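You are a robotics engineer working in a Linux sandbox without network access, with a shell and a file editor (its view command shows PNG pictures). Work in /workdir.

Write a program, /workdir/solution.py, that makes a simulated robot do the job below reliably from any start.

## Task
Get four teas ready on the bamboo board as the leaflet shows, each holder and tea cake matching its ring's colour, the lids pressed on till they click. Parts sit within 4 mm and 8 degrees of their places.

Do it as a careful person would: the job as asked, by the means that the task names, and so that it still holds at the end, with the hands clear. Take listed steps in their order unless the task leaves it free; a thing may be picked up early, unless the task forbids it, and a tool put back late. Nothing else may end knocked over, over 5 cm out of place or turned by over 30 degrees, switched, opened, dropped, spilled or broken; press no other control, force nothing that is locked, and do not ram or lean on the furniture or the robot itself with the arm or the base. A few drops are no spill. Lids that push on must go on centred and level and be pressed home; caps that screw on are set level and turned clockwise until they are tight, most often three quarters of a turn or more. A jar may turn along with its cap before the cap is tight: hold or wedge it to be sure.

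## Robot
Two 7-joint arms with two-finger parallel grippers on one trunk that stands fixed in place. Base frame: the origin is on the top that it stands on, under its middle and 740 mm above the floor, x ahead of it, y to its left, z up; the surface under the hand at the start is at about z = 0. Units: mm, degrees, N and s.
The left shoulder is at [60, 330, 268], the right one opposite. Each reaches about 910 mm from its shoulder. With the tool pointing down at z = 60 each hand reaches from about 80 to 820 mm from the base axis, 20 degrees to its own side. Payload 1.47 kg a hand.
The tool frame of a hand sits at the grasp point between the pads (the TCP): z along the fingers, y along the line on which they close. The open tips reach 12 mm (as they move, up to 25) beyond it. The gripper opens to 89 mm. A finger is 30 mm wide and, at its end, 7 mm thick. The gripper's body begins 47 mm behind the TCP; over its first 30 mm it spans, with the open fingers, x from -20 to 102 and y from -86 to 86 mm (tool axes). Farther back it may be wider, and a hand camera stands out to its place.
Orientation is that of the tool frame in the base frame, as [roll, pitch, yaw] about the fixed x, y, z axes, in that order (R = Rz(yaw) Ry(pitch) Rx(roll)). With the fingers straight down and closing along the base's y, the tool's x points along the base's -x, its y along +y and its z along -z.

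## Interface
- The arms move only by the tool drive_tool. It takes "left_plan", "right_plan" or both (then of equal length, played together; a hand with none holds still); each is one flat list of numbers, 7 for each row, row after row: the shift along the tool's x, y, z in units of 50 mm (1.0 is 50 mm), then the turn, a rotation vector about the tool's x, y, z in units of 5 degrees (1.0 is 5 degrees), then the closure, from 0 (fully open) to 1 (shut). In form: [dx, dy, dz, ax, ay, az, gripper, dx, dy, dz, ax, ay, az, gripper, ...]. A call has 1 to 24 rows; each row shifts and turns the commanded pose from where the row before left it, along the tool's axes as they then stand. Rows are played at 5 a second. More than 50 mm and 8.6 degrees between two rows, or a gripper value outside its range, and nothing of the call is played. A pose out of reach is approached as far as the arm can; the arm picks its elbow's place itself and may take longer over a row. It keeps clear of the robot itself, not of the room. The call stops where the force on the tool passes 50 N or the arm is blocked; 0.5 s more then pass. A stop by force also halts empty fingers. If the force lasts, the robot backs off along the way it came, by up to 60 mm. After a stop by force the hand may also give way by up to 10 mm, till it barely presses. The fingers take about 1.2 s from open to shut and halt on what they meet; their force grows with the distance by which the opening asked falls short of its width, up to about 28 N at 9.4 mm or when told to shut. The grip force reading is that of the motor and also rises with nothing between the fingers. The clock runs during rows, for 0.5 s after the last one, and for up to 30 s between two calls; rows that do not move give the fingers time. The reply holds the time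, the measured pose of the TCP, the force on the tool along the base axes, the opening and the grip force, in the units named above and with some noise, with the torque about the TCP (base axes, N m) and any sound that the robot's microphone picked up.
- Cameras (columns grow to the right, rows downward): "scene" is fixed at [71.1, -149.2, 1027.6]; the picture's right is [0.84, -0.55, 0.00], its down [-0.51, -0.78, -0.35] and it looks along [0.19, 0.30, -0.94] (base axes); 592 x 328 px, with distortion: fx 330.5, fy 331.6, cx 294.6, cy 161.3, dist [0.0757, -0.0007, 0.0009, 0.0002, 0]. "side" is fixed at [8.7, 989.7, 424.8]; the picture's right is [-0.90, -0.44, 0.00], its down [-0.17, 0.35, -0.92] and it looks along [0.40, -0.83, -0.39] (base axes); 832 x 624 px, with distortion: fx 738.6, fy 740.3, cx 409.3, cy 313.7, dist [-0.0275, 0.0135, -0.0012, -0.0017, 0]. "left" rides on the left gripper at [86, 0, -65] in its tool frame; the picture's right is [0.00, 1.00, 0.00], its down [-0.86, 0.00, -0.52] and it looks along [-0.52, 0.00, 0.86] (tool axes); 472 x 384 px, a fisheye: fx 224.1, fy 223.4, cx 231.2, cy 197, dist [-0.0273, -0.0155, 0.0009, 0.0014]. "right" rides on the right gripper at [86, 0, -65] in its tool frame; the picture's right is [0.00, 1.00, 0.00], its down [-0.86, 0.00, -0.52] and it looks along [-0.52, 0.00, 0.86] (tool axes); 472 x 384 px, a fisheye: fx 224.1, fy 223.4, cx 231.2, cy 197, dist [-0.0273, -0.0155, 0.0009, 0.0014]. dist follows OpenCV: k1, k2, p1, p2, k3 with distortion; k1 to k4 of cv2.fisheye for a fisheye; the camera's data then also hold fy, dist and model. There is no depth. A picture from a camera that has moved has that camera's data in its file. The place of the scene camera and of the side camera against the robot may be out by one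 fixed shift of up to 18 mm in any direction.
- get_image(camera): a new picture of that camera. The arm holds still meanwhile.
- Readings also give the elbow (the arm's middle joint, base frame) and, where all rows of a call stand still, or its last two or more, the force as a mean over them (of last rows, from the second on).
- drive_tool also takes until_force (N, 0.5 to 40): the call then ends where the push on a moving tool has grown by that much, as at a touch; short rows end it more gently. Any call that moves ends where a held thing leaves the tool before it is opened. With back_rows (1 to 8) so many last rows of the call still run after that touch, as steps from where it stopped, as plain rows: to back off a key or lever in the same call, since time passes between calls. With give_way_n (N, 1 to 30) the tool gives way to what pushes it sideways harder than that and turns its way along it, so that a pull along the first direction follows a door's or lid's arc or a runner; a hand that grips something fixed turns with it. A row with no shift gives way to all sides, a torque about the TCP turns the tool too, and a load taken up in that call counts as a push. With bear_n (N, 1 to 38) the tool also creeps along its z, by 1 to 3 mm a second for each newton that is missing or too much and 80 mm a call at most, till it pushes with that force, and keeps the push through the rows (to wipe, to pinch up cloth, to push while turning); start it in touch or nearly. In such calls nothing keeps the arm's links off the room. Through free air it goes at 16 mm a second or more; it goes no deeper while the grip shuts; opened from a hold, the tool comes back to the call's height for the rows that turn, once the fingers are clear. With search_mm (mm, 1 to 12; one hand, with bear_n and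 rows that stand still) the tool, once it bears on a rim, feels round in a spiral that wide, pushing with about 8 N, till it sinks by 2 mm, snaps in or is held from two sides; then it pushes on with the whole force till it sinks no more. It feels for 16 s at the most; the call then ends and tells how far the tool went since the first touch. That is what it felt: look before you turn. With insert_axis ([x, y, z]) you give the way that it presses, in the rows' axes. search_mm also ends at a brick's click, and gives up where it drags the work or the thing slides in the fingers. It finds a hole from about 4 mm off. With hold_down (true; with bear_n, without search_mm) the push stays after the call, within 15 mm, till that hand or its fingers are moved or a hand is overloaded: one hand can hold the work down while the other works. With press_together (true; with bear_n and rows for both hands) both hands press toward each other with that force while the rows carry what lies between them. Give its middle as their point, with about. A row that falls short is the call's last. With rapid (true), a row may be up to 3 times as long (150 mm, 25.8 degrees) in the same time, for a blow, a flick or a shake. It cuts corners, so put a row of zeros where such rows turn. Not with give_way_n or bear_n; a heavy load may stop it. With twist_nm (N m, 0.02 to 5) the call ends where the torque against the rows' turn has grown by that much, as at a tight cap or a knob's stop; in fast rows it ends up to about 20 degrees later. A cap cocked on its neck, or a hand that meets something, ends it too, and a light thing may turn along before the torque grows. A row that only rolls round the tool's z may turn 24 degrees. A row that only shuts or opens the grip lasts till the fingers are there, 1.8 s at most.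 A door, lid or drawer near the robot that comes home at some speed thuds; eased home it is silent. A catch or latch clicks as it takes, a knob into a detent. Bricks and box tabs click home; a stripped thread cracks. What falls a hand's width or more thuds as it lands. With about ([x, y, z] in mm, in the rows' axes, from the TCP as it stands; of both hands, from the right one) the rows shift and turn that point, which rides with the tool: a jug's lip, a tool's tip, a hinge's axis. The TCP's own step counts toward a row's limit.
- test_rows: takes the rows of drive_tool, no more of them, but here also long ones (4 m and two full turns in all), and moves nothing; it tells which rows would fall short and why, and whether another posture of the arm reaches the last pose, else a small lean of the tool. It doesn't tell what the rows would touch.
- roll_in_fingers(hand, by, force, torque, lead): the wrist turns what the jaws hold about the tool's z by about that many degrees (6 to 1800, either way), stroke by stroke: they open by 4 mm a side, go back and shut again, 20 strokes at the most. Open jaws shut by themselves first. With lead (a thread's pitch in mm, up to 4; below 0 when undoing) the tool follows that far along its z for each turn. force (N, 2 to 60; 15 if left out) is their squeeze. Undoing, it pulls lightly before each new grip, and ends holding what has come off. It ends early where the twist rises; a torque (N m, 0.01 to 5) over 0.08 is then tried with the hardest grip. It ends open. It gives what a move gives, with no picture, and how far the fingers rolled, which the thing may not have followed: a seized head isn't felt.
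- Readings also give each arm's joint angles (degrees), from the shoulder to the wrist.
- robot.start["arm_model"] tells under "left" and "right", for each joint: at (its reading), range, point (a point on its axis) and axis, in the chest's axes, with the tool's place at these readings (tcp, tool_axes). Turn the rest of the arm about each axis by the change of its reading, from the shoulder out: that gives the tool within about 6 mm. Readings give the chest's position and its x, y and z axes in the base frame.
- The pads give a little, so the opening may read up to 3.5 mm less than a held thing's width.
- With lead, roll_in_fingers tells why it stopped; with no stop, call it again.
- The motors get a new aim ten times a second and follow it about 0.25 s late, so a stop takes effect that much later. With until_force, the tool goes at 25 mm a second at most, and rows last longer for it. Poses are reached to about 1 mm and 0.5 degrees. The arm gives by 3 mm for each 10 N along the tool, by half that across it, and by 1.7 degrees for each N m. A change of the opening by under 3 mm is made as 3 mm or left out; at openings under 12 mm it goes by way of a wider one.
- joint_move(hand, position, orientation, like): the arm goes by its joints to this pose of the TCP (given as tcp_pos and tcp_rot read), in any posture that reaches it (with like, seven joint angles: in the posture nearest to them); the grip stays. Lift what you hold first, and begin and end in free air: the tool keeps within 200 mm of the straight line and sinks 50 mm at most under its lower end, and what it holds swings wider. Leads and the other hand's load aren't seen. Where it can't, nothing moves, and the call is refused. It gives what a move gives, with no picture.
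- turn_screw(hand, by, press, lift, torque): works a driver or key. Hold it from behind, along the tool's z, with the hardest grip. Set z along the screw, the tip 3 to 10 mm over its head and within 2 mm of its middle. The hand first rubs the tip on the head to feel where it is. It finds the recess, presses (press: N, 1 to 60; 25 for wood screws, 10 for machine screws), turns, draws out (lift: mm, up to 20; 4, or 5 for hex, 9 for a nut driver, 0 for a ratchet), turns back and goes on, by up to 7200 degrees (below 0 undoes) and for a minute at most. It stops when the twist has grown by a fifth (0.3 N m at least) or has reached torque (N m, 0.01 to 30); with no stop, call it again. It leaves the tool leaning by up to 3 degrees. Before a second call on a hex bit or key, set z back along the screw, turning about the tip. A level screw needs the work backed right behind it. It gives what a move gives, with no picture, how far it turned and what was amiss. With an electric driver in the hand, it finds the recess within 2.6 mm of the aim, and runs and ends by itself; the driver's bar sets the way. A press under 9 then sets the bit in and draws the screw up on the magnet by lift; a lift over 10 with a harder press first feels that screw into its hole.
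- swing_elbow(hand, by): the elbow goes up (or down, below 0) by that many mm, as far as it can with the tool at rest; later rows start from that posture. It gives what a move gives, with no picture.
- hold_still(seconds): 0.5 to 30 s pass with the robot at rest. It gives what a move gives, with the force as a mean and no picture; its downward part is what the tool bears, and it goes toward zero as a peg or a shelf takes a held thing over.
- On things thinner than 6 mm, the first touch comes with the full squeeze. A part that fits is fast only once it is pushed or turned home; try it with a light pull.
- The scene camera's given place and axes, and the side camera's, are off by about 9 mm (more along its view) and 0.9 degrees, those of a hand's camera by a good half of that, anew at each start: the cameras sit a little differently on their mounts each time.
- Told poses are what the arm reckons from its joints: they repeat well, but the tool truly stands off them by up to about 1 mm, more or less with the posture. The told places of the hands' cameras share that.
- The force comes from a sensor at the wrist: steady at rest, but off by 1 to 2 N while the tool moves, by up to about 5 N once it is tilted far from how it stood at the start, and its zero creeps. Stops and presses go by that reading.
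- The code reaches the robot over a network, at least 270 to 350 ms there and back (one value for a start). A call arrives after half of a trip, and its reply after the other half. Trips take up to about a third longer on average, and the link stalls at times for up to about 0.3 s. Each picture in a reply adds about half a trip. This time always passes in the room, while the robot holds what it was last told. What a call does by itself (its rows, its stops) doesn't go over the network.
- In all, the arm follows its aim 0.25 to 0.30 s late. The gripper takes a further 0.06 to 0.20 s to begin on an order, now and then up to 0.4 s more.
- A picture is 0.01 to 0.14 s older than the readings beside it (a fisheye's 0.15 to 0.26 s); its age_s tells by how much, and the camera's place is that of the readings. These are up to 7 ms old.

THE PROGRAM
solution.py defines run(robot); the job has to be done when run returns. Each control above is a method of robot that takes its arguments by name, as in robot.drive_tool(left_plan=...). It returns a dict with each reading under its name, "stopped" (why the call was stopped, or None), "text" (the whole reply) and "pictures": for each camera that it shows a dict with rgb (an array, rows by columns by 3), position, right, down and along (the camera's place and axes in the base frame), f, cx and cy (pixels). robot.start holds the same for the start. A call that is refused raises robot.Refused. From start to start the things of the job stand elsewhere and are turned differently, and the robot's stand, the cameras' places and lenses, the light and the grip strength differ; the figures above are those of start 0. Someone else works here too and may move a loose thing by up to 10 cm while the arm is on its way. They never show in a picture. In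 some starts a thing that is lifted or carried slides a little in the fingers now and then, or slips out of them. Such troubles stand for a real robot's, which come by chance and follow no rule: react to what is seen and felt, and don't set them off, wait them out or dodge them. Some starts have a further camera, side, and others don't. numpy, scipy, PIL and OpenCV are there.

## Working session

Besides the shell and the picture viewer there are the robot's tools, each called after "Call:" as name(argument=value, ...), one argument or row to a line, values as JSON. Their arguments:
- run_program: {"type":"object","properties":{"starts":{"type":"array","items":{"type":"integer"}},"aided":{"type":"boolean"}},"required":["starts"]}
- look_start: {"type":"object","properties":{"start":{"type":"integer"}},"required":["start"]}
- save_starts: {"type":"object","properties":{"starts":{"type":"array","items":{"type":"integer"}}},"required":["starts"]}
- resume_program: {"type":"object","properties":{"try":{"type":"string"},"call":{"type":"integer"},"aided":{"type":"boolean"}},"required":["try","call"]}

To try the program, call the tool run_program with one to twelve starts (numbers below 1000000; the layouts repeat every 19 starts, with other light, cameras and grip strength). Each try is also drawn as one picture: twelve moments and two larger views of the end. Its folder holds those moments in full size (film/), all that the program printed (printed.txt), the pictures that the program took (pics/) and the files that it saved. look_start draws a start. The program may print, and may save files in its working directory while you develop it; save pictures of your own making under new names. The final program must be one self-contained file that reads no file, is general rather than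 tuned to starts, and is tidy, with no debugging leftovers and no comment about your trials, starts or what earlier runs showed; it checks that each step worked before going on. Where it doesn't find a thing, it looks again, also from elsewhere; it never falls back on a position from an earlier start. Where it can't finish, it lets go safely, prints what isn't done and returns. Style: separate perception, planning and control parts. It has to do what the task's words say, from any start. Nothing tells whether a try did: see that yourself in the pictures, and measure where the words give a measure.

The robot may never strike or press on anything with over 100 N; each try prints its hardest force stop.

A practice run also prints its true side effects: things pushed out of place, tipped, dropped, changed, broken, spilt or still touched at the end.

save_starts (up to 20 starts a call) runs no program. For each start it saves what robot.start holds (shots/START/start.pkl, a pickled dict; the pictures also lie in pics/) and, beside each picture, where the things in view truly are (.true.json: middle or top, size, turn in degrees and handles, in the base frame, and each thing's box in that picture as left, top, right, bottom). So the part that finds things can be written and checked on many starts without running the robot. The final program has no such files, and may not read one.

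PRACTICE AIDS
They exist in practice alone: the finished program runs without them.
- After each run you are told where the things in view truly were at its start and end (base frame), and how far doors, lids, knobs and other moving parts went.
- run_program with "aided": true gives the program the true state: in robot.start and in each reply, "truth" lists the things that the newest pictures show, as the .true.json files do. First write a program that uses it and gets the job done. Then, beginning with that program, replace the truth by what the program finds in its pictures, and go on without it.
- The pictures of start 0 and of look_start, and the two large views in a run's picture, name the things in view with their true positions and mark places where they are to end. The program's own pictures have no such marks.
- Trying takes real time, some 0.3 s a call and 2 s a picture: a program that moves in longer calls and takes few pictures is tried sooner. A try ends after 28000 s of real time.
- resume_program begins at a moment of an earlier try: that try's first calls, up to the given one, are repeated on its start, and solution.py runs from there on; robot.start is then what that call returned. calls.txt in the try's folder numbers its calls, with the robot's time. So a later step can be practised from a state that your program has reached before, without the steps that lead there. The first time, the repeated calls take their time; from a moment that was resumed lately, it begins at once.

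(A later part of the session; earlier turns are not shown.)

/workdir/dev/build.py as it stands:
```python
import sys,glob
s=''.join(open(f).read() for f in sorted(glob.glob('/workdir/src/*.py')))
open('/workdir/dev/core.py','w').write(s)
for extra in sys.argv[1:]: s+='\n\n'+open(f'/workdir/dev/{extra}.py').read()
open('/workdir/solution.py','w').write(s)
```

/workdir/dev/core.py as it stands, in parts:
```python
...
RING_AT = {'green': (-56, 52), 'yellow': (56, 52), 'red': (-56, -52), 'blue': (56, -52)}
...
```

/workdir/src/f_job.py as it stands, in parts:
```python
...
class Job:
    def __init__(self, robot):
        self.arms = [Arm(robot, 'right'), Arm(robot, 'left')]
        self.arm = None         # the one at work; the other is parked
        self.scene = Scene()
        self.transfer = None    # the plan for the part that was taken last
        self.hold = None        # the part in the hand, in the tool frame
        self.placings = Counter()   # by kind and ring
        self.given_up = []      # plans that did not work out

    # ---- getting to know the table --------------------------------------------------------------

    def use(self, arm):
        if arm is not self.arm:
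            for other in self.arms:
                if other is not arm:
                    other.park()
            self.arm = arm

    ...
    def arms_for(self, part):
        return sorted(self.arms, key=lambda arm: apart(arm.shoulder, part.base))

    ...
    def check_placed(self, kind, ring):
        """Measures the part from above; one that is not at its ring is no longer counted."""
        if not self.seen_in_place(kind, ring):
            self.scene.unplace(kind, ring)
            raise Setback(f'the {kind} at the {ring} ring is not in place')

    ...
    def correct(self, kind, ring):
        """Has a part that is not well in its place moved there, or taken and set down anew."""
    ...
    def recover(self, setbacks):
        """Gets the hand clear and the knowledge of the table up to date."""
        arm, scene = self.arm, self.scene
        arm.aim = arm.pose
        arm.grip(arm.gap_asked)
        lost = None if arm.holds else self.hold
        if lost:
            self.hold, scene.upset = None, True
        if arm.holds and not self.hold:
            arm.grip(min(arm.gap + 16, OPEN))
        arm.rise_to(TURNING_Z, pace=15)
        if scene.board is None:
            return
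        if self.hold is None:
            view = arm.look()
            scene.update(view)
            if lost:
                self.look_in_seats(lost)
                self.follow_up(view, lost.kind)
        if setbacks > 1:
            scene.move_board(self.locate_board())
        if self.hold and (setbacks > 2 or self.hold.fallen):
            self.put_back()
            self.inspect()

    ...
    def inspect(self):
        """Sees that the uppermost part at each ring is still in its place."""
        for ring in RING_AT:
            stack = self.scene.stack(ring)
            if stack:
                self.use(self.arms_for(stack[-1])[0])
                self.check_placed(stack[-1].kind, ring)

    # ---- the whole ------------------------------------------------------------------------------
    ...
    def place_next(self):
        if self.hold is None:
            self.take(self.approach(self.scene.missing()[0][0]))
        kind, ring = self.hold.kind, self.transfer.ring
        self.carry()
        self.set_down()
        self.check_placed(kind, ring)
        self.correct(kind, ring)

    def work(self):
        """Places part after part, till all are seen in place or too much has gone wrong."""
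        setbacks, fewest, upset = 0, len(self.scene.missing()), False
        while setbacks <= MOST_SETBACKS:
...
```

Call:
run_program(
  starts=[15,19,22,26,31,35,37,42],
  aided=true,
)

```text
start 15: the program ran to its end; ended at 1546 s after 792 calls; force stops 0; side effects: none; picture: runs/032_start15/film.png
truly, at the start (base frame, mm): bamboo cup board middle [295.0, 40.0, 9.0], turned -90.0 degrees; blue cup holder middle [229.0, 290.0, 25.0], turned -1.0 degrees; white guest cup middle [452.0, 415.0, 41.0], turned -130.0 degrees; blue tea cake middle [380.0, -260.0, 14.0], turned 0.0 degrees; green cup holder middle [124.0, 159.0, 21.0], turned 170.0 degrees; white guest cup middle [452.0, 265.0, 41.0], turned -50.0 degrees; green tea cake middle [300.0, -260.0, 14.0], turned 0.0 degrees; yellow cup holder middle [231.0, -180.0, 25.0], turned 75.0 degrees; white guest cup middle [452.0, -185.0, 41.0], turned -130.0 degrees; yellow tea cake middle [300.0, 340.0, 14.0], turned 0.0 degrees; red cup holder middle [231.0, -340.0, 25.0], turned -75.0 degrees; white guest cup middle [452.0, -335.0, 41.0], turned -50.0 degrees; red tea cake middle [380.0, 340.0, 14.0], turned 0.0 degrees; white cup lid middle [340.0, 428.0, 13.0], turned 0.0 degrees; white cup lid middle [340.0, 252.0, 13.0], turned 0.0 degrees; white cup lid middle [340.0, -172.0, 13.0], turned 0.0 degrees
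truly, at the end (base frame, mm): bamboo cup board middle [295.0, 40.0, 9.0], turned -90.0 degrees; blue cup holder middle [243.0, -28.0, 29.0], turned -90.0 degrees; white guest cup middle [242.0, 96.0, 49.0], turned 161.0 degrees; blue tea cake middle [242.0, -17.0, 28.0], turned 51.0 degrees; green cup holder middle [346.0, 85.0, 29.0], turned -92.0 degrees; white guest cup middle [348.0, 97.0, 49.0], turned -79.0 degrees; green tea cake middle [348.0, 95.0, 28.0], turned 31.0 degrees; yellow cup holder middle [346.0, -28.0, 29.0], turned -91.0 degrees; white guest cup middle [346.0, -16.0, 49.0], turned -99.0 degrees; yellow tea cake middle [346.0, -17.0, 28.0], turned -5.0 degrees; red cup holder middle [243.0, 85.0, 29.0], turned -91.0 degrees; white guest cup middle [243.0, -16.0, 49.0], turned -29.0 degrees; red tea cake middle [241.0, 95.0, 28.0], turned -52.0 degrees; white cup lid middle [242.0, 96.0, 91.0], turned -70.0 degrees; white cup lid middle [348.0, 97.0, 91.0], turned -109.0 degrees; white cup lid middle [346.0, -16.0, 91.0], turned 100.0 degrees
Setback: DROPPED yellow holder.
Setback: DROPPED white cup.
Setback: DROPPED yellow cake.
Setback: DROPPED white lid.
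All four teas are ready.
VERDICT holder 1.2/-2 0.8/-1 1.0/-1 0.0/0 | cup 1.4 1.0 1.0 0.0 | cake 1.4 1.4 2.2 1.4 | lid 1.4 1.0 1.0 --

start 19: the program ran to its end; ended at 2226 s after 1110 calls; force stops 0; side effects: none; picture: runs/032_start19/film.png
truly, at the start (base frame, mm): bamboo cup board middle [259.0, 141.0, 9.0], turned -89.0 degrees; blue cup holder middle [143.0, 529.0, 21.0], turned 36.0 degrees; white guest cup middle [452.0, 515.0, 41.0], turned -130.0 degrees; blue tea cake middle [380.0, -160.0, 14.0], turned 0.0 degrees; green cup holder middle [187.0, 348.0, 25.0], turned -149.0 degrees; white guest cup middle [452.0, 365.0, 41.0], turned -50.0 degrees; green tea cake middle [300.0, -160.0, 14.0], turned 0.0 degrees; yellow cup holder middle [231.0, -80.0, 25.0], turned 75.0 degrees; white guest cup middle [452.0, -85.0, 41.0], turned -130.0 degrees; yellow tea cake middle [300.0, 440.0, 14.0], turned 0.0 degrees; red cup holder middle [231.0, -240.0, 25.0], turned -75.0 degrees; white guest cup middle [452.0, -235.0, 41.0], turned -50.0 degrees; red tea cake middle [380.0, 440.0, 14.0], turned 0.0 degrees; white cup lid middle [340.0, 528.0, 13.0], turned 0.0 degrees; white cup lid middle [340.0, 352.0, 13.0], turned 0.0 degrees; white cup lid middle [340.0, -72.0, 13.0], turned 0.0 degrees
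truly, at the end (base frame, mm): bamboo cup board middle [259.0, 141.0, 9.0], turned -89.0 degrees; blue cup holder middle [207.0, 71.0, 29.0], turned -91.0 degrees; white guest cup middle [206.0, 196.0, 49.0], turned -156.0 degrees; blue tea cake middle [208.0, 83.0, 28.0], turned -170.0 degrees; green cup holder middle [310.0, 187.0, 29.0], turned -87.0 degrees; white guest cup middle [309.0, 198.0, 49.0], turned -81.0 degrees; green tea cake middle [309.0, 198.0, 28.0], turned 19.0 degrees; yellow cup holder middle [311.0, 73.0, 29.0], turned -91.0 degrees; white guest cup middle [311.0, 86.0, 49.0], turned -107.0 degrees; yellow tea cake middle [310.0, 85.0, 28.0], turned -73.0 degrees; red cup holder middle [206.0, 183.0, 29.0], turned -87.0 degrees; white guest cup middle [208.0, 83.0, 49.0], turned -89.0 degrees; red tea cake middle [206.0, 197.0, 28.0], turned 0.0 degrees; white cup lid middle [206.0, 196.0, 91.0], turned -167.0 degrees; white cup lid middle [309.0, 198.0, 91.0], turned -120.0 degrees; white cup lid middle [311.0, 86.0, 91.0], turned -51.0 degrees
Setback: DROPPED blue holder.
Setback: DROPPED white cup.
Setback: DROPPED blue cake.
Setback: something is in the way to the blue cake.
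Setback: something is in the way to the blue cake.
Setback: the blue cake is not where it was.
Setback: something is in the way to the blue cake.
Setback: something is in the way to the blue cake.
Setback: something is in the way to the blue cake.
Setback: something is in the way to the blue cake.
Setback: DROPPED white lid.
All four teas are ready.
VERDICT holder 1.3/2 1.2/-2 1.3/2 1.3/-2 | cup 1.0 1.0 0.1 1.1 | cake 1.0 2.2 0.9 1.1 | lid 1.0 1.0 0.1 --

start 22: the program ran to its end; ended at 1736 s after 718 calls; force stops 0; side effects: none; picture: runs/032_start22/film.png
truly, at the start (base frame, mm): bamboo cup board middle [295.0, -10.0, 9.0], turned -90.0 degrees; blue cup holder middle [212.0, 363.0, 25.0], turned 119.0 degrees; white guest cup middle [452.0, 365.0, 41.0], turned -130.0 degrees; blue tea cake middle [380.0, -310.0, 14.0], turned 0.0 degrees; green cup holder middle [231.0, 210.0, 25.0], turned -75.0 degrees; white guest cup middle [452.0, 215.0, 41.0], turned -50.0 degrees; green tea cake middle [300.0, -310.0, 14.0], turned 0.0 degrees; yellow cup holder middle [231.0, -230.0, 25.0], turned 75.0 degrees; white guest cup middle [452.0, -235.0, 41.0], turned -130.0 degrees; yellow tea cake middle [300.0, 290.0, 14.0], turned 0.0 degrees; red cup holder middle [231.0, -390.0, 25.0], turned -75.0 degrees; white guest cup middle [452.0, -385.0, 41.0], turned -50.0 degrees; red tea cake middle [380.0, 290.0, 14.0], turned 0.0 degrees; white cup lid middle [340.0, 378.0, 13.0], turned 0.0 degrees; white cup lid middle [340.0, 202.0, 13.0], turned 0.0 degrees; white cup lid middle [340.0, -222.0, 13.0], turned 0.0 degrees
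truly, at the end (base frame, mm): bamboo cup board middle [295.0, -10.0, 9.0], turned -90.0 degrees; blue cup holder middle [242.0, -78.0, 29.0], turned -91.0 degrees; white guest cup middle [244.0, 46.0, 49.0], turned 169.0 degrees; blue tea cake middle [243.0, -67.0, 28.0], turned 62.0 degrees; green cup holder middle [347.0, 33.0, 29.0], turned -90.0 degrees; white guest cup middle [348.0, 44.0, 49.0], turned -79.0 degrees; green tea cake middle [300.0, -13.0, 28.0], turned 50.0 degrees; yellow cup holder middle [346.0, -77.0, 29.0], turned -92.0 degrees; white guest cup middle [346.0, -65.0, 49.0], turned -65.0 degrees; yellow tea cake middle [346.0, -65.0, 28.0], turned -41.0 degrees; red cup holder middle [244.0, 33.0, 29.0], turned -91.0 degrees; white guest cup middle [242.0, -67.0, 49.0], turned 9.0 degrees; red tea cake middle [243.0, 45.0, 28.0], turned -53.0 degrees; white cup lid middle [340.0, 378.0, 13.0], turned 0.0 degrees; white cup lid middle [340.0, 202.0, 13.0], turned 0.0 degrees; white cup lid middle [338.0, -223.0, 13.0], turned -1.0 degrees
Setback: DROPPED red holder.
Setback: DROPPED white cup.
Setback: DROPPED green cake.
Setback: no hand can take the green cake.
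Setback: no hand can take the green cake.
Setback: no hand can take the green cake.
Setback: no hand can take the green cake.
Setback: no hand can take the green cake.
Setback: no hand can take the green cake.
Setback: no hand can take the green cake.
Setback: no hand can take the green cake.
Setback: no hand can take the green cake.
Not done: the cake at the green ring.
Not done: the lid at the green ring.
Not done: the lid at the yellow ring.
Not done: the lid at the red ring.
Not done: the lid at the blue ring.
VERDICT holder 1.0/0 1.2/-2 1.6/-1 0.8/-1 | cup 2.2 1.4 1.0 1.4 | cake -- 1.4 1.0 1.0 | lid -- -- -- --

start 26: the program ran to its end; ended at 1686 s after 856 calls; force stops 0; side effects: none; picture: runs/032_start26/film.png
truly, at the start (base frame, mm): bamboo cup board middle [289.0, 46.0, 9.0], turned -93.0 degrees; blue cup holder middle [231.0, 420.0, 25.0], turned 75.0 degrees; white guest cup middle [452.0, 415.0, 41.0], turned -130.0 degrees; blue tea cake middle [380.0, -260.0, 14.0], turned 0.0 degrees; green cup holder middle [102.0, 207.0, 21.0], turned -7.0 degrees; white guest cup middle [452.0, 265.0, 41.0], turned -50.0 degrees; green tea cake middle [300.0, -260.0, 14.0], turned 0.0 degrees; yellow cup holder middle [231.0, -180.0, 25.0], turned 75.0 degrees; white guest cup middle [452.0, -185.0, 41.0], turned -130.0 degrees; yellow tea cake middle [300.0, 340.0, 14.0], turned 0.0 degrees; red cup holder middle [231.0, -340.0, 25.0], turned -75.0 degrees; white guest cup middle [452.0, -335.0, 41.0], turned -50.0 degrees; red tea cake middle [380.0, 340.0, 14.0], turned 0.0 degrees; white cup lid middle [340.0, 428.0, 13.0], turned 0.0 degrees; white cup lid middle [340.0, 252.0, 13.0], turned 0.0 degrees; white cup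 lid middle [340.0, -172.0, 13.0], turned 0.0 degrees
truly, at the end (base frame, mm): bamboo cup board middle [289.0, 46.0, 9.0], turned -93.0 degrees; blue cup holder middle [233.0, -21.0, 29.0], turned -91.0 degrees; white guest cup middle [238.0, 105.0, 49.0], turned 158.0 degrees; blue tea cake middle [234.0, -9.0, 28.0], turned 52.0 degrees; green cup holder middle [342.0, 87.0, 29.0], turned -91.0 degrees; white guest cup middle [343.0, 100.0, 49.0], turned -81.0 degrees; green tea cake middle [343.0, 100.0, 28.0], turned -2.0 degrees; yellow cup holder middle [336.0, -25.0, 29.0], turned -95.0 degrees; white guest cup middle [338.0, -12.0, 49.0], turned -101.0 degrees; yellow tea cake middle [336.0, -12.0, 28.0], turned -50.0 degrees; red cup holder middle [237.0, 92.0, 29.0], turned -95.0 degrees; white guest cup middle [234.0, -8.0, 49.0], turned -117.0 degrees; red tea cake middle [238.0, 105.0, 28.0], turned -52.0 degrees; white cup lid middle [238.0, 105.0, 91.0], turned -70.0 degrees; white cup lid middle [343.0, 100.0, 91.0], turned -140.0 degrees; white cup lid middle [338.0, -12.0, 91.0], turned 100.0 degrees
Setback: DROPPED green holder.
Setback: the blue holder is not where it was.
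Setback: DROPPED white cup.
Setback: DROPPED green cake.
Setback: DROPPED white lid.
Setback: the white lid is not where it was.
All four teas are ready.
VERDICT holder 1.7/2 1.0/-2 2.1/-2 2.0/2 | cup 1.2 0.6 2.0 0.8 | cake 1.2 2.1 2.0 1.8 | lid 1.2 0.6 2.0 --

start 31: the program ran to its end; ended at 2617 s after 1046 calls; force stops 0; side effects: none; picture: runs/032_start31/film.png
truly, at the start (base frame, mm): bamboo cup board middle [295.0, 40.0, 9.0], turned -90.0 degrees; blue cup holder middle [198.0, 380.0, 25.0], turned 78.0 degrees; white guest cup middle [443.0, 425.0, 41.0], turned -129.0 degrees; blue tea cake middle [378.0, -251.0, 14.0], turned 1.0 degrees; green cup holder middle [77.0, 131.0, 21.0], turned -83.0 degrees; white guest cup middle [445.0, 275.0, 41.0], turned -49.0 degrees; green tea cake middle [298.0, -252.0, 14.0], turned 1.0 degrees; yellow cup holder middle [229.0, -173.0, 25.0], turned 76.0 degrees; white guest cup middle [450.0, -175.0, 41.0], turned -129.0 degrees; yellow tea cake middle [292.0, 348.0, 14.0], turned 1.0 degrees; red cup holder middle [230.0, -332.0, 25.0], turned -74.0 degrees; white guest cup middle [451.0, -325.0, 41.0], turned -49.0 degrees; red tea cake middle [372.0, 349.0, 14.0], turned 1.0 degrees; white cup lid middle [331.0, 437.0, 13.0], turned 1.0 degrees; white cup lid middle [333.0, 261.0, 13.0], turned 1.0 degrees; white cup lid middle [338.0, -163.0, 13.0], turned 1.0 degrees
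truly, at the end (base frame, mm): bamboo cup board middle [295.0, 40.0, 9.0], turned -90.0 degrees; blue cup holder middle [243.0, -28.0, 29.0], turned -88.0 degrees; white guest cup middle [243.0, 96.0, 49.0], turned 35.0 degrees; blue tea cake middle [242.0, -95.0, 13.0], turned 0.0 degrees; green cup holder middle [347.0, 83.0, 29.0], turned -89.0 degrees; white guest cup middle [347.0, 94.0, 49.0], turned -79.0 degrees; green tea cake middle [347.0, 94.0, 28.0], turned 35.0 degrees; yellow cup holder middle [347.0, -28.0, 29.0], turned -91.0 degrees; white guest cup middle [346.0, -15.0, 49.0], turned -112.0 degrees; yellow tea cake middle [345.0, -15.0, 28.0], turned -52.0 degrees; red cup holder middle [243.0, 84.0, 29.0], turned -90.0 degrees; white guest cup middle [244.0, -17.0, 49.0], turned 1.0 degrees; red tea cake middle [242.0, 96.0, 28.0], turned -55.0 degrees; white cup lid middle [331.0, 436.0, 13.0], turned 1.0 degrees; white cup lid middle [333.0, 260.0, 13.0], turned 1.0 degrees; white cup lid middle [340.0, -162.0, 13.0], turned 0.0 degrees
Setback: DROPPED green holder.
Setback: DROPPED white cup.
Setback: DROPPED blue cake.
Setback: something is in the way to the blue cake.
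Setback: no cake is found that could be taken.
Setback: no cake is found that could be taken.
Setback: no cake is found that could be taken.
 **options)
                                       ^^^^^^^^^^
  File "solution.py", line 2017, in drive_tool
    if s.last['time']>globals().get('TIME_CAP',1e9): raise RuntimeError('time cap')
                                                     ^^^^^^^^^^^^^^^^^^^^^^^^^^^^^^
RuntimeError: time cap

start 35: the program ran to its end; ended at 1873 s after 842 calls; force stops 0; side effects: none; picture: runs/032_start35/film.png
truly, at the start (base frame, mm): bamboo cup board middle [265.0, 35.0, 9.0], turned -89.0 degrees; blue cup holder middle [203.0, 364.0, 25.0], turned 10.0 degrees; white guest cup middle [435.0, 413.0, 41.0], turned -129.0 degrees; blue tea cake middle [375.0, -263.0, 14.0], turned 1.0 degrees; green cup holder middle [195.0, 246.0, 25.0], turned 148.0 degrees; white guest cup middle [438.0, 263.0, 41.0], turned -49.0 degrees; green tea cake middle [295.0, -264.0, 14.0], turned 1.0 degrees; yellow cup holder middle [225.0, -186.0, 25.0], turned 76.0 degrees; white guest cup middle [446.0, -187.0, 41.0], turned -129.0 degrees; yellow tea cake middle [285.0, 336.0, 14.0], turned 1.0 degrees; red cup holder middle [227.0, -345.0, 25.0], turned -74.0 degrees; white guest cup middle [448.0, -337.0, 41.0], turned -49.0 degrees; red tea cake middle [365.0, 337.0, 14.0], turned 1.0 degrees; white cup lid middle [323.0, 424.0, 13.0], turned 1.0 degrees; white cup lid middle [326.0, 248.0, 13.0], turned 1.0 degrees; white cup lid middle [333.0, -176.0, 13.0], turned 1.0 degrees
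truly, at the end (base frame, mm): bamboo cup board middle [265.0, 35.0, 9.0], turned -89.0 degrees; blue cup holder middle [214.0, -34.0, 29.0], turned -83.0 degrees; white guest cup middle [317.0, 90.0, 49.0], turned 173.0 degrees; blue tea cake middle [195.0, -105.0, 10.0], turned 50.0 degrees; green cup holder middle [317.0, 79.0, 29.0], turned -93.0 degrees; white guest cup middle [212.0, 90.0, 49.0], turned 152.0 degrees; green tea cake middle [317.0, 90.0, 28.0], turned 36.0 degrees; yellow cup holder middle [317.0, -32.0, 29.0], turned -91.0 degrees; white guest cup middle [317.0, -19.0, 49.0], turned -101.0 degrees; yellow tea cake middle [317.0, -19.0, 28.0], turned -52.0 degrees; red cup holder middle [212.0, 78.0, 29.0], turned -89.0 degrees; white guest cup middle [213.0, -21.0, 49.0], turned 23.0 degrees; red tea cake middle [212.0, 91.0, 28.0], turned -64.0 degrees; white cup lid middle [323.0, 424.0, 13.0], turned 1.0 degrees; white cup lid middle [328.0, 250.0, 13.0], turned 0.0 degrees; white cup lid middle [333.0, -177.0, 13.0], turned 1.0 degrees
Setback: DROPPED red holder.
Setback: DROPPED white cup.
Setback: DROPPED blue cake.
Setback: something is in the way to the blue cake.
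Setback: something is in the way to the blue cake.
Setback: something is in the way to the blue cake.
Setback: no cake is found that could be taken.
Setback: no cake is found that could be taken.
Setback: no cake is found that could be taken.
Setback: no cake is found that could be taken.
Setback: no cake is found that could be taken.
Setback: no cake is found that could be taken.
Setback: no cake is found that could be taken.
Setback: no cake is found that could be taken.
Setback: something is in the way to the blue cake.
Not done: the cake at the blue ring.
Not done: the lid at the green ring.
Not done: the lid at the yellow ring.
Not done: the lid at the red ring.
Not done: the lid at the blue ring.
VERDICT holder 1.9/-4 0.8/-2 0.3/0 1.5/6 | cup 2.1 1.5 0.1 1.3 | cake 2.1 1.5 0.9 -- | lid -- -- -- --

start 37: the program ran to its end; ended at 1819 s after 743 calls; force stops 0; side effects: none; picture: runs/032_start37/film.png
truly, at the start (base frame, mm): bamboo cup board middle [291.0, 140.0, 9.0], turned -92.0 degrees; blue cup holder middle [226.0, 553.0, 25.0], turned 145.0 degrees; white guest cup middle [452.0, 515.0, 41.0], turned -130.0 degrees; blue tea cake middle [380.0, -160.0, 14.0], turned 0.0 degrees; green cup holder middle [191.0, 374.0, 25.0], turned -138.0 degrees; white guest cup middle [452.0, 365.0, 41.0], turned -50.0 degrees; green tea cake middle [300.0, -160.0, 14.0], turned 0.0 degrees; yellow cup holder middle [231.0, -80.0, 25.0], turned 75.0 degrees; white guest cup middle [452.0, -85.0, 41.0], turned -130.0 degrees; yellow tea cake middle [300.0, 440.0, 14.0], turned 0.0 degrees; red cup holder middle [231.0, -240.0, 25.0], turned -75.0 degrees; white guest cup middle [452.0, -235.0, 41.0], turned -50.0 degrees; red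 tea cake middle [380.0, 440.0, 14.0], turned 0.0 degrees; white cup lid middle [340.0, 528.0, 13.0], turned 0.0 degrees; white cup lid middle [340.0, 352.0, 13.0], turned 0.0 degrees; white cup lid middle [340.0, -72.0, 13.0], turned 0.0 degrees
truly, at the end (base frame, mm): bamboo cup board middle [291.0, 140.0, 9.0], turned -92.0 degrees; blue cup holder middle [239.0, 73.0, 29.0], turned -81.0 degrees; white guest cup middle [241.0, 198.0, 49.0], turned 175.0 degrees; blue tea cake middle [237.0, 87.0, 28.0], turned 49.0 degrees; green cup holder middle [345.0, 182.0, 29.0], turned -91.0 degrees; white guest cup middle [344.0, 194.0, 49.0], turned -81.0 degrees; green tea cake middle [344.0, 193.0, 28.0], turned 20.0 degrees; yellow cup holder middle [341.0, 71.0, 29.0], turned -93.0 degrees; white guest cup middle [341.0, 84.0, 49.0], turned -111.0 degrees; yellow tea cake middle [294.0, 215.0, 28.0], turned -57.0 degrees; red cup holder middle [241.0, 187.0, 29.0], turned -92.0 degrees; white guest cup middle [236.0, 86.0, 49.0], turned -1.0 degrees; red tea cake middle [240.0, 198.0, 28.0], turned -119.0 degrees; white cup lid middle [340.0, 528.0, 13.0], turned 0.0 degrees; white cup lid middle [340.0, 352.0, 13.0], turned 0.0 degrees; white cup lid middle [340.0, -72.0, 13.0], turned 0.0 degrees
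Setback: DROPPED red holder.
Setback: DROPPED white cup.
Setback: DROPPED yellow cake.
Setback: no hand can take the yellow cake.
Setback: no hand can take the yellow cake.
Setback: no hand can take the yellow cake.
Setback: no hand can take the yellow cake.
Setback: no hand can take the yellow cake.
Setback: no hand can take the yellow cake.
Setback: no hand can take the yellow cake.
Setback: no hand can take the yellow cake.
Setback: no hand can take the yellow cake.
Not done: the cake at the yellow ring.
Not done: the lid at the green ring.
Not done: the lid at the yellow ring.
Not done: the lid at the red ring.
Not done: the lid at the blue ring.
Not done: the holder at the blue ring is too far from its place.
VERDICT holder 0.3/1 1.0/-1 1.3/0 1.0/11 | cup 0.9 1.8 0.2 1.1 | cake 1.5 -- 1.0 1.2 | lid -- -- -- --

start 42: the program ran to its end; ended at 1667 s after 841 calls; force stops 0; side effects: none; picture: runs/032_start42/film.png
truly, at the start (base frame, mm): bamboo cup board middle [295.0, 90.0, 9.0], turned -90.0 degrees; blue cup holder middle [224.0, 492.0, 25.0], turned 116.0 degrees; white guest cup middle [452.0, 465.0, 41.0], turned -130.0 degrees; blue tea cake middle [380.0, -210.0, 14.0], turned 0.0 degrees; green cup holder middle [231.0, 310.0, 25.0], turned -75.0 degrees; white guest cup middle [452.0, 315.0, 41.0], turned -50.0 degrees; green tea cake middle [300.0, -210.0, 14.0], turned 0.0 degrees; yellow cup holder middle [231.0, -130.0, 25.0], turned 75.0 degrees; white guest cup middle [452.0, -135.0, 41.0], turned -130.0 degrees; yellow tea cake middle [300.0, 390.0, 14.0], turned 0.0 degrees; red cup holder middle [231.0, -290.0, 25.0], turned -75.0 degrees; white guest cup middle [452.0, -285.0, 41.0], turned -50.0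 degrees; red tea cake middle [380.0, 390.0, 14.0], turned 0.0 degrees; white cup lid middle [340.0, 478.0, 13.0], turned 0.0 degrees; white cup lid middle [340.0, 302.0, 13.0], turned 0.0 degrees; white cup lid middle [340.0, -122.0, 13.0], turned 0.0 degrees
truly, at the end (base frame, mm): bamboo cup board middle [295.0, 90.0, 9.0], turned -90.0 degrees; blue cup holder middle [243.0, 21.0, 29.0], turned -89.0 degrees; white guest cup middle [242.0, 146.0, 49.0], turned 171.0 degrees; blue tea cake middle [243.0, 34.0, 28.0], turned 31.0 degrees; green cup holder middle [346.0, 134.0, 29.0], turned -91.0 degrees; white guest cup middle [346.0, 145.0, 49.0], turned -77.0 degrees; green tea cake middle [345.0, 145.0, 28.0], turned 15.0 degrees; yellow cup holder middle [346.0, 22.0, 29.0], turned -91.0 degrees; white guest cup middle [346.0, 34.0, 49.0], turned -102.0 degrees; yellow tea cake middle [346.0, 35.0, 28.0], turned -58.0 degrees; red cup holder middle [242.0, 135.0, 29.0], turned -89.0 degrees; white guest cup middle [243.0, 33.0, 49.0], turned -70.0 degrees; red tea cake middle [241.0, 146.0, 28.0], turned -78.0 degrees; white cup lid middle [242.0, 146.0, 91.0], turned -96.0 degrees; white cup lid middle [346.0, 145.0, 91.0], turned -120.0 degrees; white cup lid middle [346.0, 34.0, 91.0], turned 90.0 degrees
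Setback: DROPPED green holder.
Setback: DROPPED white cup.
Setback: DROPPED green cake.
Setback: DROPPED white lid.
All four teas are ready.
VERDICT holder 0.8/-1 0.8/-1 1.6/1 1.0/1 | cup 1.4 1.0 1.0 1.0 | cake 2.2 1.4 2.0 0.0 | lid 1.4 1.0 1.0 --
```

```bash
cd /workdir; grep -l -E "left the tool|has slipped out" runs/0{19,2[0-9],3[0-9]}_*/printed.txt; for r in $(grep -l -E "left the tool|has slipped out" runs/0{19,2[0-9],3[0-9]}_*/printed.txt); do d=$(dirname $r); [ -f $d/log.txt ] || continue; n=$(grep -n -E "left the tool|has slipped out" $d/log.txt | head -1 | cut -d: -f1); echo "== $d"; sed -n "$((n-7)),$((n))p" $d/log.txt | cut -c1-150; done 2>&1 | head -70; echo; grep -h "SLID" runs/0{2[0-9],3[0-9]}_*/log.txt | wc -l
```

```text
runs/025_start30/printed.txt
runs/031_start9/printed.txt
== runs/025_start30
    close blue holder [199.4 482.    4. ] turn 0 tilt 0.0 match 0.92 err [-0.6 -1.  -0. ] tilt 0 dturn 0.4
      drive left 3  [199.4, 481.4, 48.3] F [0.6, -0.3, 3.2] gap 59.6 16.1 t 174.9  
      drive left 5  [199.0, 481.0, 62.0] F [0.1, -0.2, 0.0] gap 59.6 15.6 t 176.7  
      drive left 7  [199.3, 481.1, 149.2] F [0.2, -0.1, -0.2] gap 59.6 15.7 t 179.0  
      pic 23 [199.3, 481.1, 149.2] [ 1.  -0.4 -0.6]
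    hold [ 0.1  0.  43.7] blue holder [199.5 481.1 105.5] turn 1 tilt 0.1 match 0.82 err [-0.5 -0.7  0.5] tilt 0 dturn -0.0
carry t=179.0
      drive left 20  [242.0, 33.2, 151.9] F [0.0, -0.1, 0.7] gap 53.6 0.1 t 183.8 stopped in row 18 (left hand): the held thing left the tool; the com
== runs/031_start9
      pic 80 [349.0, 200.4, 114.0] [-0.   1.5 -0.7]
    examined white cup [365.  190.6  42.5] turn 142 tilt 103.1 match 0.67 err [ 0.9  2.6 -3.9] tilt 90 -> white cup [362.1 187.2  36.9] turn -18 tilt 
    stand_elsewhere white cup t=625.6
    righting left grasp [372.6 272.3  67.2] -70 [-55.  -23.9  -0. ] release [405.2 249.3  88.8] -60 [11.9 39.5 -0. ] tilt 0 low 4
      drive left 9 {'until_force': 5} [373.7, 272.3, 67.3] F [0.6, -0.6, 0.2] gap 24.4 0.0 t 645.5  
      drive left 3  [373.5, 272.5, 67.7] F [-0.7, -0.5, 3.0] gap 6.4 26.0 t 647.5  
      drive left 5  [373.6, 272.5, 80.9] F [0.2, -1.1, 0.2] gap 6.4 26.5 t 649.3  
      drive left 9  [372.7, 272.7, 194.6] F [0.2, -0.7, 0.2] gap 0.0 19.3 t 651.4 stopped in row 6 (left hand): the held thing left the tool; the comm

193
```

```bash
cd /workdir; grep -n -E "blue holder|holder blue|blue cup holder" runs/032_start37/log.txt | cut -c1-190 | head -40
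```

```text
32:    loose blue holder [236.6 545.6   4. ] turn 147 tilt 0.0 match 0.87 err [ 0.7 -0.6  0. ] tilt 0 dturn 1.8
76:    plan left blue holder [236.1 546.2   4. ] turn 145 tilt 0.0 match 0.92 err [0.2 0.1 0. ] tilt 0 dturn -0.2 blue turn 120 lean 0 -> -117
83:    close blue holder [236.3 545.7   4. ] turn 145 tilt 0.0 match 0.83 err [ 0.5 -0.4  0. ] tilt 0 dturn -0.3
87:    close blue holder [236.1 545.8   4. ] turn 145 tilt 0.0 match 0.75 err [ 0.3 -0.4 -0. ] tilt 0 dturn -0.1
92:    hold [ 0.6  0.  43.9] blue holder [235.5 545.2 106.1] turn 144 tilt 0.0 match 0.54 err [-0.3 -0.9  0.1] tilt 0 dturn -1.4
97:    hold [ 0.6  0.  43.9] blue holder [237.1  85.6 104.9] turn -92 tilt 0.3 match 0.59 err [-0.1 -0.3  0.9] tilt 0 dturn -1.4
103:    hold [ 0.6  0.  43.9] blue holder [237.6  85.9  25.3] turn -92 tilt 0.3 match 0.56 err [ 0.4 -0.   0.3] tilt 0 dturn -1.5
108:  seen_in_place holder blue t=203.9
111:    refit True blue holder [237.5  85.6   8. ] turn -91 tilt 0.0 match 0.86 err [-0.5 -0.4 -0. ] tilt 0 dturn -0.8
112:    placed blue holder [237.5  85.6   8. ] turn -91 tilt 0.0 match 0.86 err [-0.5 -0.4 -0. ] tilt 0 dturn -0.8 off ring [ 0.7 -0.7]
113:correct holder blue t=206.4
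337:    refit True blue holder [238.5  84.2   8. ] turn -81 tilt 0.0 match 0.83 err [ 0.4 -0.7 -0. ] tilt 0 dturn 0.1
```

```bash
cd /workdir; sed -n '113,345p' runs/032_start37/log.txt | grep -v -E "^      (pic|drive .* 3  )" | grep -E "DROPPED|MOVED|stopped|righting|examined|^[a-z]|SETB|blue" | cut -c1-170 | head -70
```

```text
correct holder blue t=206.4
take t=222.6
carry t=243.2
set_down t=264.5
      drive right 7 {'until_force': 3} [341.9, 82.4, 53.8] F [-0.1, -0.2, 0.6] gap 58.8 15.1 t 269.3 stopped in row 6 (right hand): the force on the tool changed by as mu
correct holder yellow t=276.0
take t=281.4
DROPPED red holder [240.6 171.8 150. ]
recover t=309.6
    examined red holder [202.2  94.3  59. ] turn 132 tilt 130.9 match 0.75 err [-27.1 -14.  -34.2] tilt 0 dturn -152.2 -> None None
    examined red holder [200.2  80.8  57.4] turn 137 tilt 130.3 match 0.70 err [-28.  -27.7 -35.8] tilt 0 dturn -146.9 -> None None
      MOVED red cup holder [217. 132.  64.] tilt 25 by 35
      MOVED red cup holder [221. 135.  50.] tilt 19 by 15
    examined red cake [159.2 148.2   0. ] turn 0 tilt 0.0 match 0.56 -> None None
    examined red holder [189.2 159.7  29.7] turn -42 tilt 56.1 match 0.52 err [-14.6   7.8 -18.6] tilt 19 dturn 36.2 -> red holder [219.8 140.   26.1] turn -77 tilt 18.8 
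    righting left grasp [219.3 150.1  65.8] -58 [ -7.  -17.5  -0. ] release [229.8 -95.2  44.8] -60 [ 0.  0. -0.] tilt 0 low 4
      drive left 11 {'until_force': 3} [231.0, -94.5, 47.1] F [0.7, -0.3, 0.9] gap 58.8 25.5 t 554.2 stopped in row 11 (left hand): the force on the tool changed by as mu
    examined red holder [228.  -92.1   4. ] turn -80 tilt 0.0 match 0.84 err [-0.9  0.1  0. ] tilt 0 dturn 0.0 -> red holder [229.7 -91.9   4. ] turn -81 tilt 0.0 match 0
take t=609.0
carry t=629.3
set_down t=644.0
      drive right 7 {'until_force': 3} [241.4, 198.8, 53.2] F [0.0, 0.2, 0.1] gap 59.6 16.9 t 648.7 stopped in row 7 (right hand): the force on the tool changed by as muc
correct holder red t=656.7
take t=663.5
carry t=684.2
set_down t=695.5
      drive right 7 {'until_force': 3} [314.5, 98.8, 90.2] F [-0.5, 0.2, 0.4] gap 6.4 27.4 t 701.7 stopped in row 5 (right hand): the force on the tool changed by as much
correct cup yellow t=708.4
    plan right white cup [ 451.9 -235.5    4. ] turn 0 tilt 0.0 match 0.86 err [-0.1 -0.5 -0.1] tilt 0 blue turn 20 lean 0 -> 70
take t=713.8
carry t=733.1
    refit True blue holder [238.5  84.2   8. ] turn -81 tilt 0.0 match 0.83 err [ 0.4 -0.7 -0. ] tilt 0 dturn 0.1
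set_down t=745.7
      drive right 7 {'until_force': 3} [207.8, 96.8, 90.1] F [-0.4, 0.2, 0.5] gap 6.4 27.3 t 752.0 stopped in row 5 (right hand): the force on the tool changed by as much
```

```bash
cd /workdir; python3 - <<'EOF'
def sub(f,a,b):
    s=open(f).read(); assert s.count(a)==1,(f,a,s.count(a)); open(f,'w').write(s.replace(a,b))
sub('src/f_job.py','''        self.given_up = []      # plans that did not work out
''','''        self.given_up = []      # plans that did not work out
        self.shaken = False     # whether a falling part may have struck those in place
''')
sub('src/f_job.py','''            self.hold, scene.upset = None, True
''','''            self.hold, self.shaken, scene.upset = None, True, True
''')
sub('src/f_job.py','''        """Sees that the uppermost part at each ring is still in its place."""
        for ring in RING_AT:
            stack = self.scene.stack(ring)
            if stack:
                self.use(self.arms_for(stack[-1])[0])
                self.check_placed(stack[-1].kind, ring)
''','''        """Sees that the uppermost part at each ring is still well in its place."""
        for ring in RING_AT:
            stack = self.scene.stack(ring)
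            if stack:
                self.use(self.arms_for(stack[-1])[0])
                self.check_placed(stack[-1].kind, ring)
                self.correct(stack[-1].kind, ring)
        self.shaken = False
''')
sub('src/f_job.py','''        self.check_placed(kind, ring)
        self.correct(kind, ring)

    def work(self):''','''        self.check_placed(kind, ring)
        self.correct(kind, ring)
        if self.shaken:
            self.inspect()

    def work(self):''')
EOF
grep -n "def work" -A22 src/f_job.py
```

```text
463:    def work(self):
464-        """Places part after part, till all are seen in place or too much has gone wrong."""
465-        setbacks, fewest, upset = 0, len(self.scene.missing()), False
466-        while setbacks <= MOST_SETBACKS:
467-            try:
468-                if upset:
469-                    upset = False
470-                    self.recover(setbacks)
471-                self.get_ready()
472-                if not self.scene.missing():
473-                    self.inspect()
474-                    return
475-                self.place_next()
476-            except Setback as setback:
477-                print(f'Setback: {setback}.')
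478-                setbacks, upset = setbacks + 1, True
479-            if len(self.scene.missing()) < fewest and not upset:
480-                setbacks, fewest = 0, len(self.scene.missing())
481-
482-    def leave(self):
483-        """Lets go safely and takes the hands away."""
484-        try:
485-            self.recover(0)
```

```bash
cd /workdir; head -30 summ2.py; ls runs/027_start101; cat runs/027_start101/printed.txt; python3 dev/build.py
```

```text
import json,glob,pickle,numpy as np
for s in range(19):
    th={}
    for f in glob.glob(f'shots/{s}/pics/*.true.json'):
        d=json.load(open(f))
        for t in d['things']:
            th[(t['name'],tuple(t['centre']))]=t
    out=[]
    for k in sorted(th):
        if 'holder' in k[0] or 'board' in k[0]: out.append(f"{k[0][:3]} {int(k[1][0])},{int(k[1][1])},{int(k[1][2])}@{int(th[k]['yaw'])}")
    c=[k[1][:2] for k in th if k[0]=='yellow tea cake']
    print(s,len(th),' | '.join(out), 'ycake',c)
calls.txt
film
film.png
log.txt
pics
printed.txt
solution.py
v000_right_locate_board.pkl
v001_right_calibrate_camera.pkl
v002_right_calibrate_camera.pkl
v003_right_calibrate_camera.pkl
v004_right_calibrate_camera.pkl
v005_right_survey.pkl
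v006_right_survey.pkl
v007_left_calibrate_camera.pkl
v008_left_calibrate_camera.pkl
v009_left_calibrate_camera.pkl
v010_left_calibrate_camera.pkl
v011_left_survey.pkl
v012_left_survey.pkl
v013_left_approach.pkl
v014_left_descend.pkl
v015_left_descend.pkl
v016_left_take.pkl
v017_left_carry.pkl
v018_left_carry.pkl
v019_left_seen_in_place.pkl
v020_left_approach.pkl
v021_left_descend.pkl
v022_left_descend.pkl
v023_left_take.pkl
v024_left_carry.pkl
v025_left_carry.pkl
v026_left_seen_in_place.pkl
v027_right_approach.pkl
v028_right_descend.pkl
v029_right_descend.pkl
v030_right_take.pkl
v031_right_carry.pkl
v032_right_carry.pkl
v033_right_seen_in_place.pkl
v034_right_approach.pkl
v035_right_descend.pkl
v036_right_descend.pkl
v037_right_take.pkl
v038_right_carry.pkl
v039_right_carry.pkl
v040_right_seen_in_place.pkl
v041_right_approach.pkl
v042_right_descend.pkl
v043_right_descend.pkl
v044_right_take.pkl
v045_right_carry.pkl
v046_right_carry.pkl
v047_right_seen_in_place.pkl
v048_right_approach.pkl
v049_right_descend.pkl
v050_right_descend.pkl
v051_right_take.pkl
v052_right_carry.pkl
v053_right_carry.pkl
v054_right_seen_in_place.pkl
v055_left_approach.pkl
v056_left_descend.pkl
v057_left_descend.pkl
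v058_left_take.pkl
v059_left_carry.pkl
v060_left_carry.pkl
v061_left_seen_in_place.pkl
v062_left_approach.pkl
v063_left_descend.pkl
v064_left_descend.pkl
v065_left_take.pkl
v066_left_carry.pkl
v067_left_carry.pkl
v068_left_seen_in_place.pkl
v069_left_approach.pkl
v070_left_descend.pkl
v071_left_descend.pkl
v072_left_take.pkl
v073_left_carry.pkl
v074_left_carry.pkl
v075_left_seen_in_place.pkl
v076_left_approach.pkl
v077_left_descend.pkl
v078_left_descend.pkl
v079_left_take.pkl
v080_left_carry.pkl
v081_left_carry.pkl
v082_left_seen_in_place.pkl
v083_right_approach.pkl
v084_right_descend.pkl
v085_right_descend.pkl
v086_right_take.pkl
v087_right_carry.pkl
v088_right_carry.pkl
v089_right_seen_in_place.pkl
v090_right_approach.pkl
v091_right_descend.pkl
v092_right_recover.pkl
v093_right_approach.pkl
v094_right_descend.pkl
v095_right_descend.pkl
v096_right_take.pkl
v097_right_carry.pkl
v098_right_carry.pkl
v099_right_seen_in_place.pkl
v100_right_approach.pkl
v101_right_descend.pkl
v102_right_descend.pkl
v103_right_take.pkl
v104_right_carry.pkl
v105_right_carry.pkl
v106_right_seen_in_place.pkl
v107_right_descend.pkl
v108_right_descend.pkl
v109_right_seen_in_place.pkl
v110_right_approach.pkl
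v111_right_descend.pkl
v112_right_descend.pkl
v113_right_take.pkl
v114_right_carry.pkl
v115_right_carry.pkl
v116_right_seen_in_place.pkl
v117_right_descend.pkl
v118_right_descend.pkl
v119_right_seen_in_place.pkl
v120_left_approach.pkl
v121_left_descend.pkl
v122_left_descend.pkl
v123_left_take.pkl
v124_left_carry.pkl
v125_left_carry.pkl
v126_left_seen_in_place.pkl
v127_left_descend.pkl
v128_left_descend.pkl
v129_left_seen_in_place.pkl
v130_left_approach.pkl
v131_left_descend.pkl
v132_left_descend.pkl
v133_left_take.pkl
v134_left_carry.pkl
v135_left_carry.pkl
v136_left_seen_in_place.pkl
v137_left_descend.pkl
v138_left_descend.pkl
v139_left_seen_in_place.pkl
v140_left_seen_in_place.pkl
v141_right_seen_in_place.pkl
v142_left_seen_in_place.pkl
v143_right_seen_in_place.pkl
v144_right_recover.pkl
Setback: the green cake is not where it was.
All four teas are ready.
```

```bash
cd /workdir; python3 dev/build.py tap; df -h /workdir | tail -1
```

```text
/dev/vda        252G   11G   71G  13% /
```

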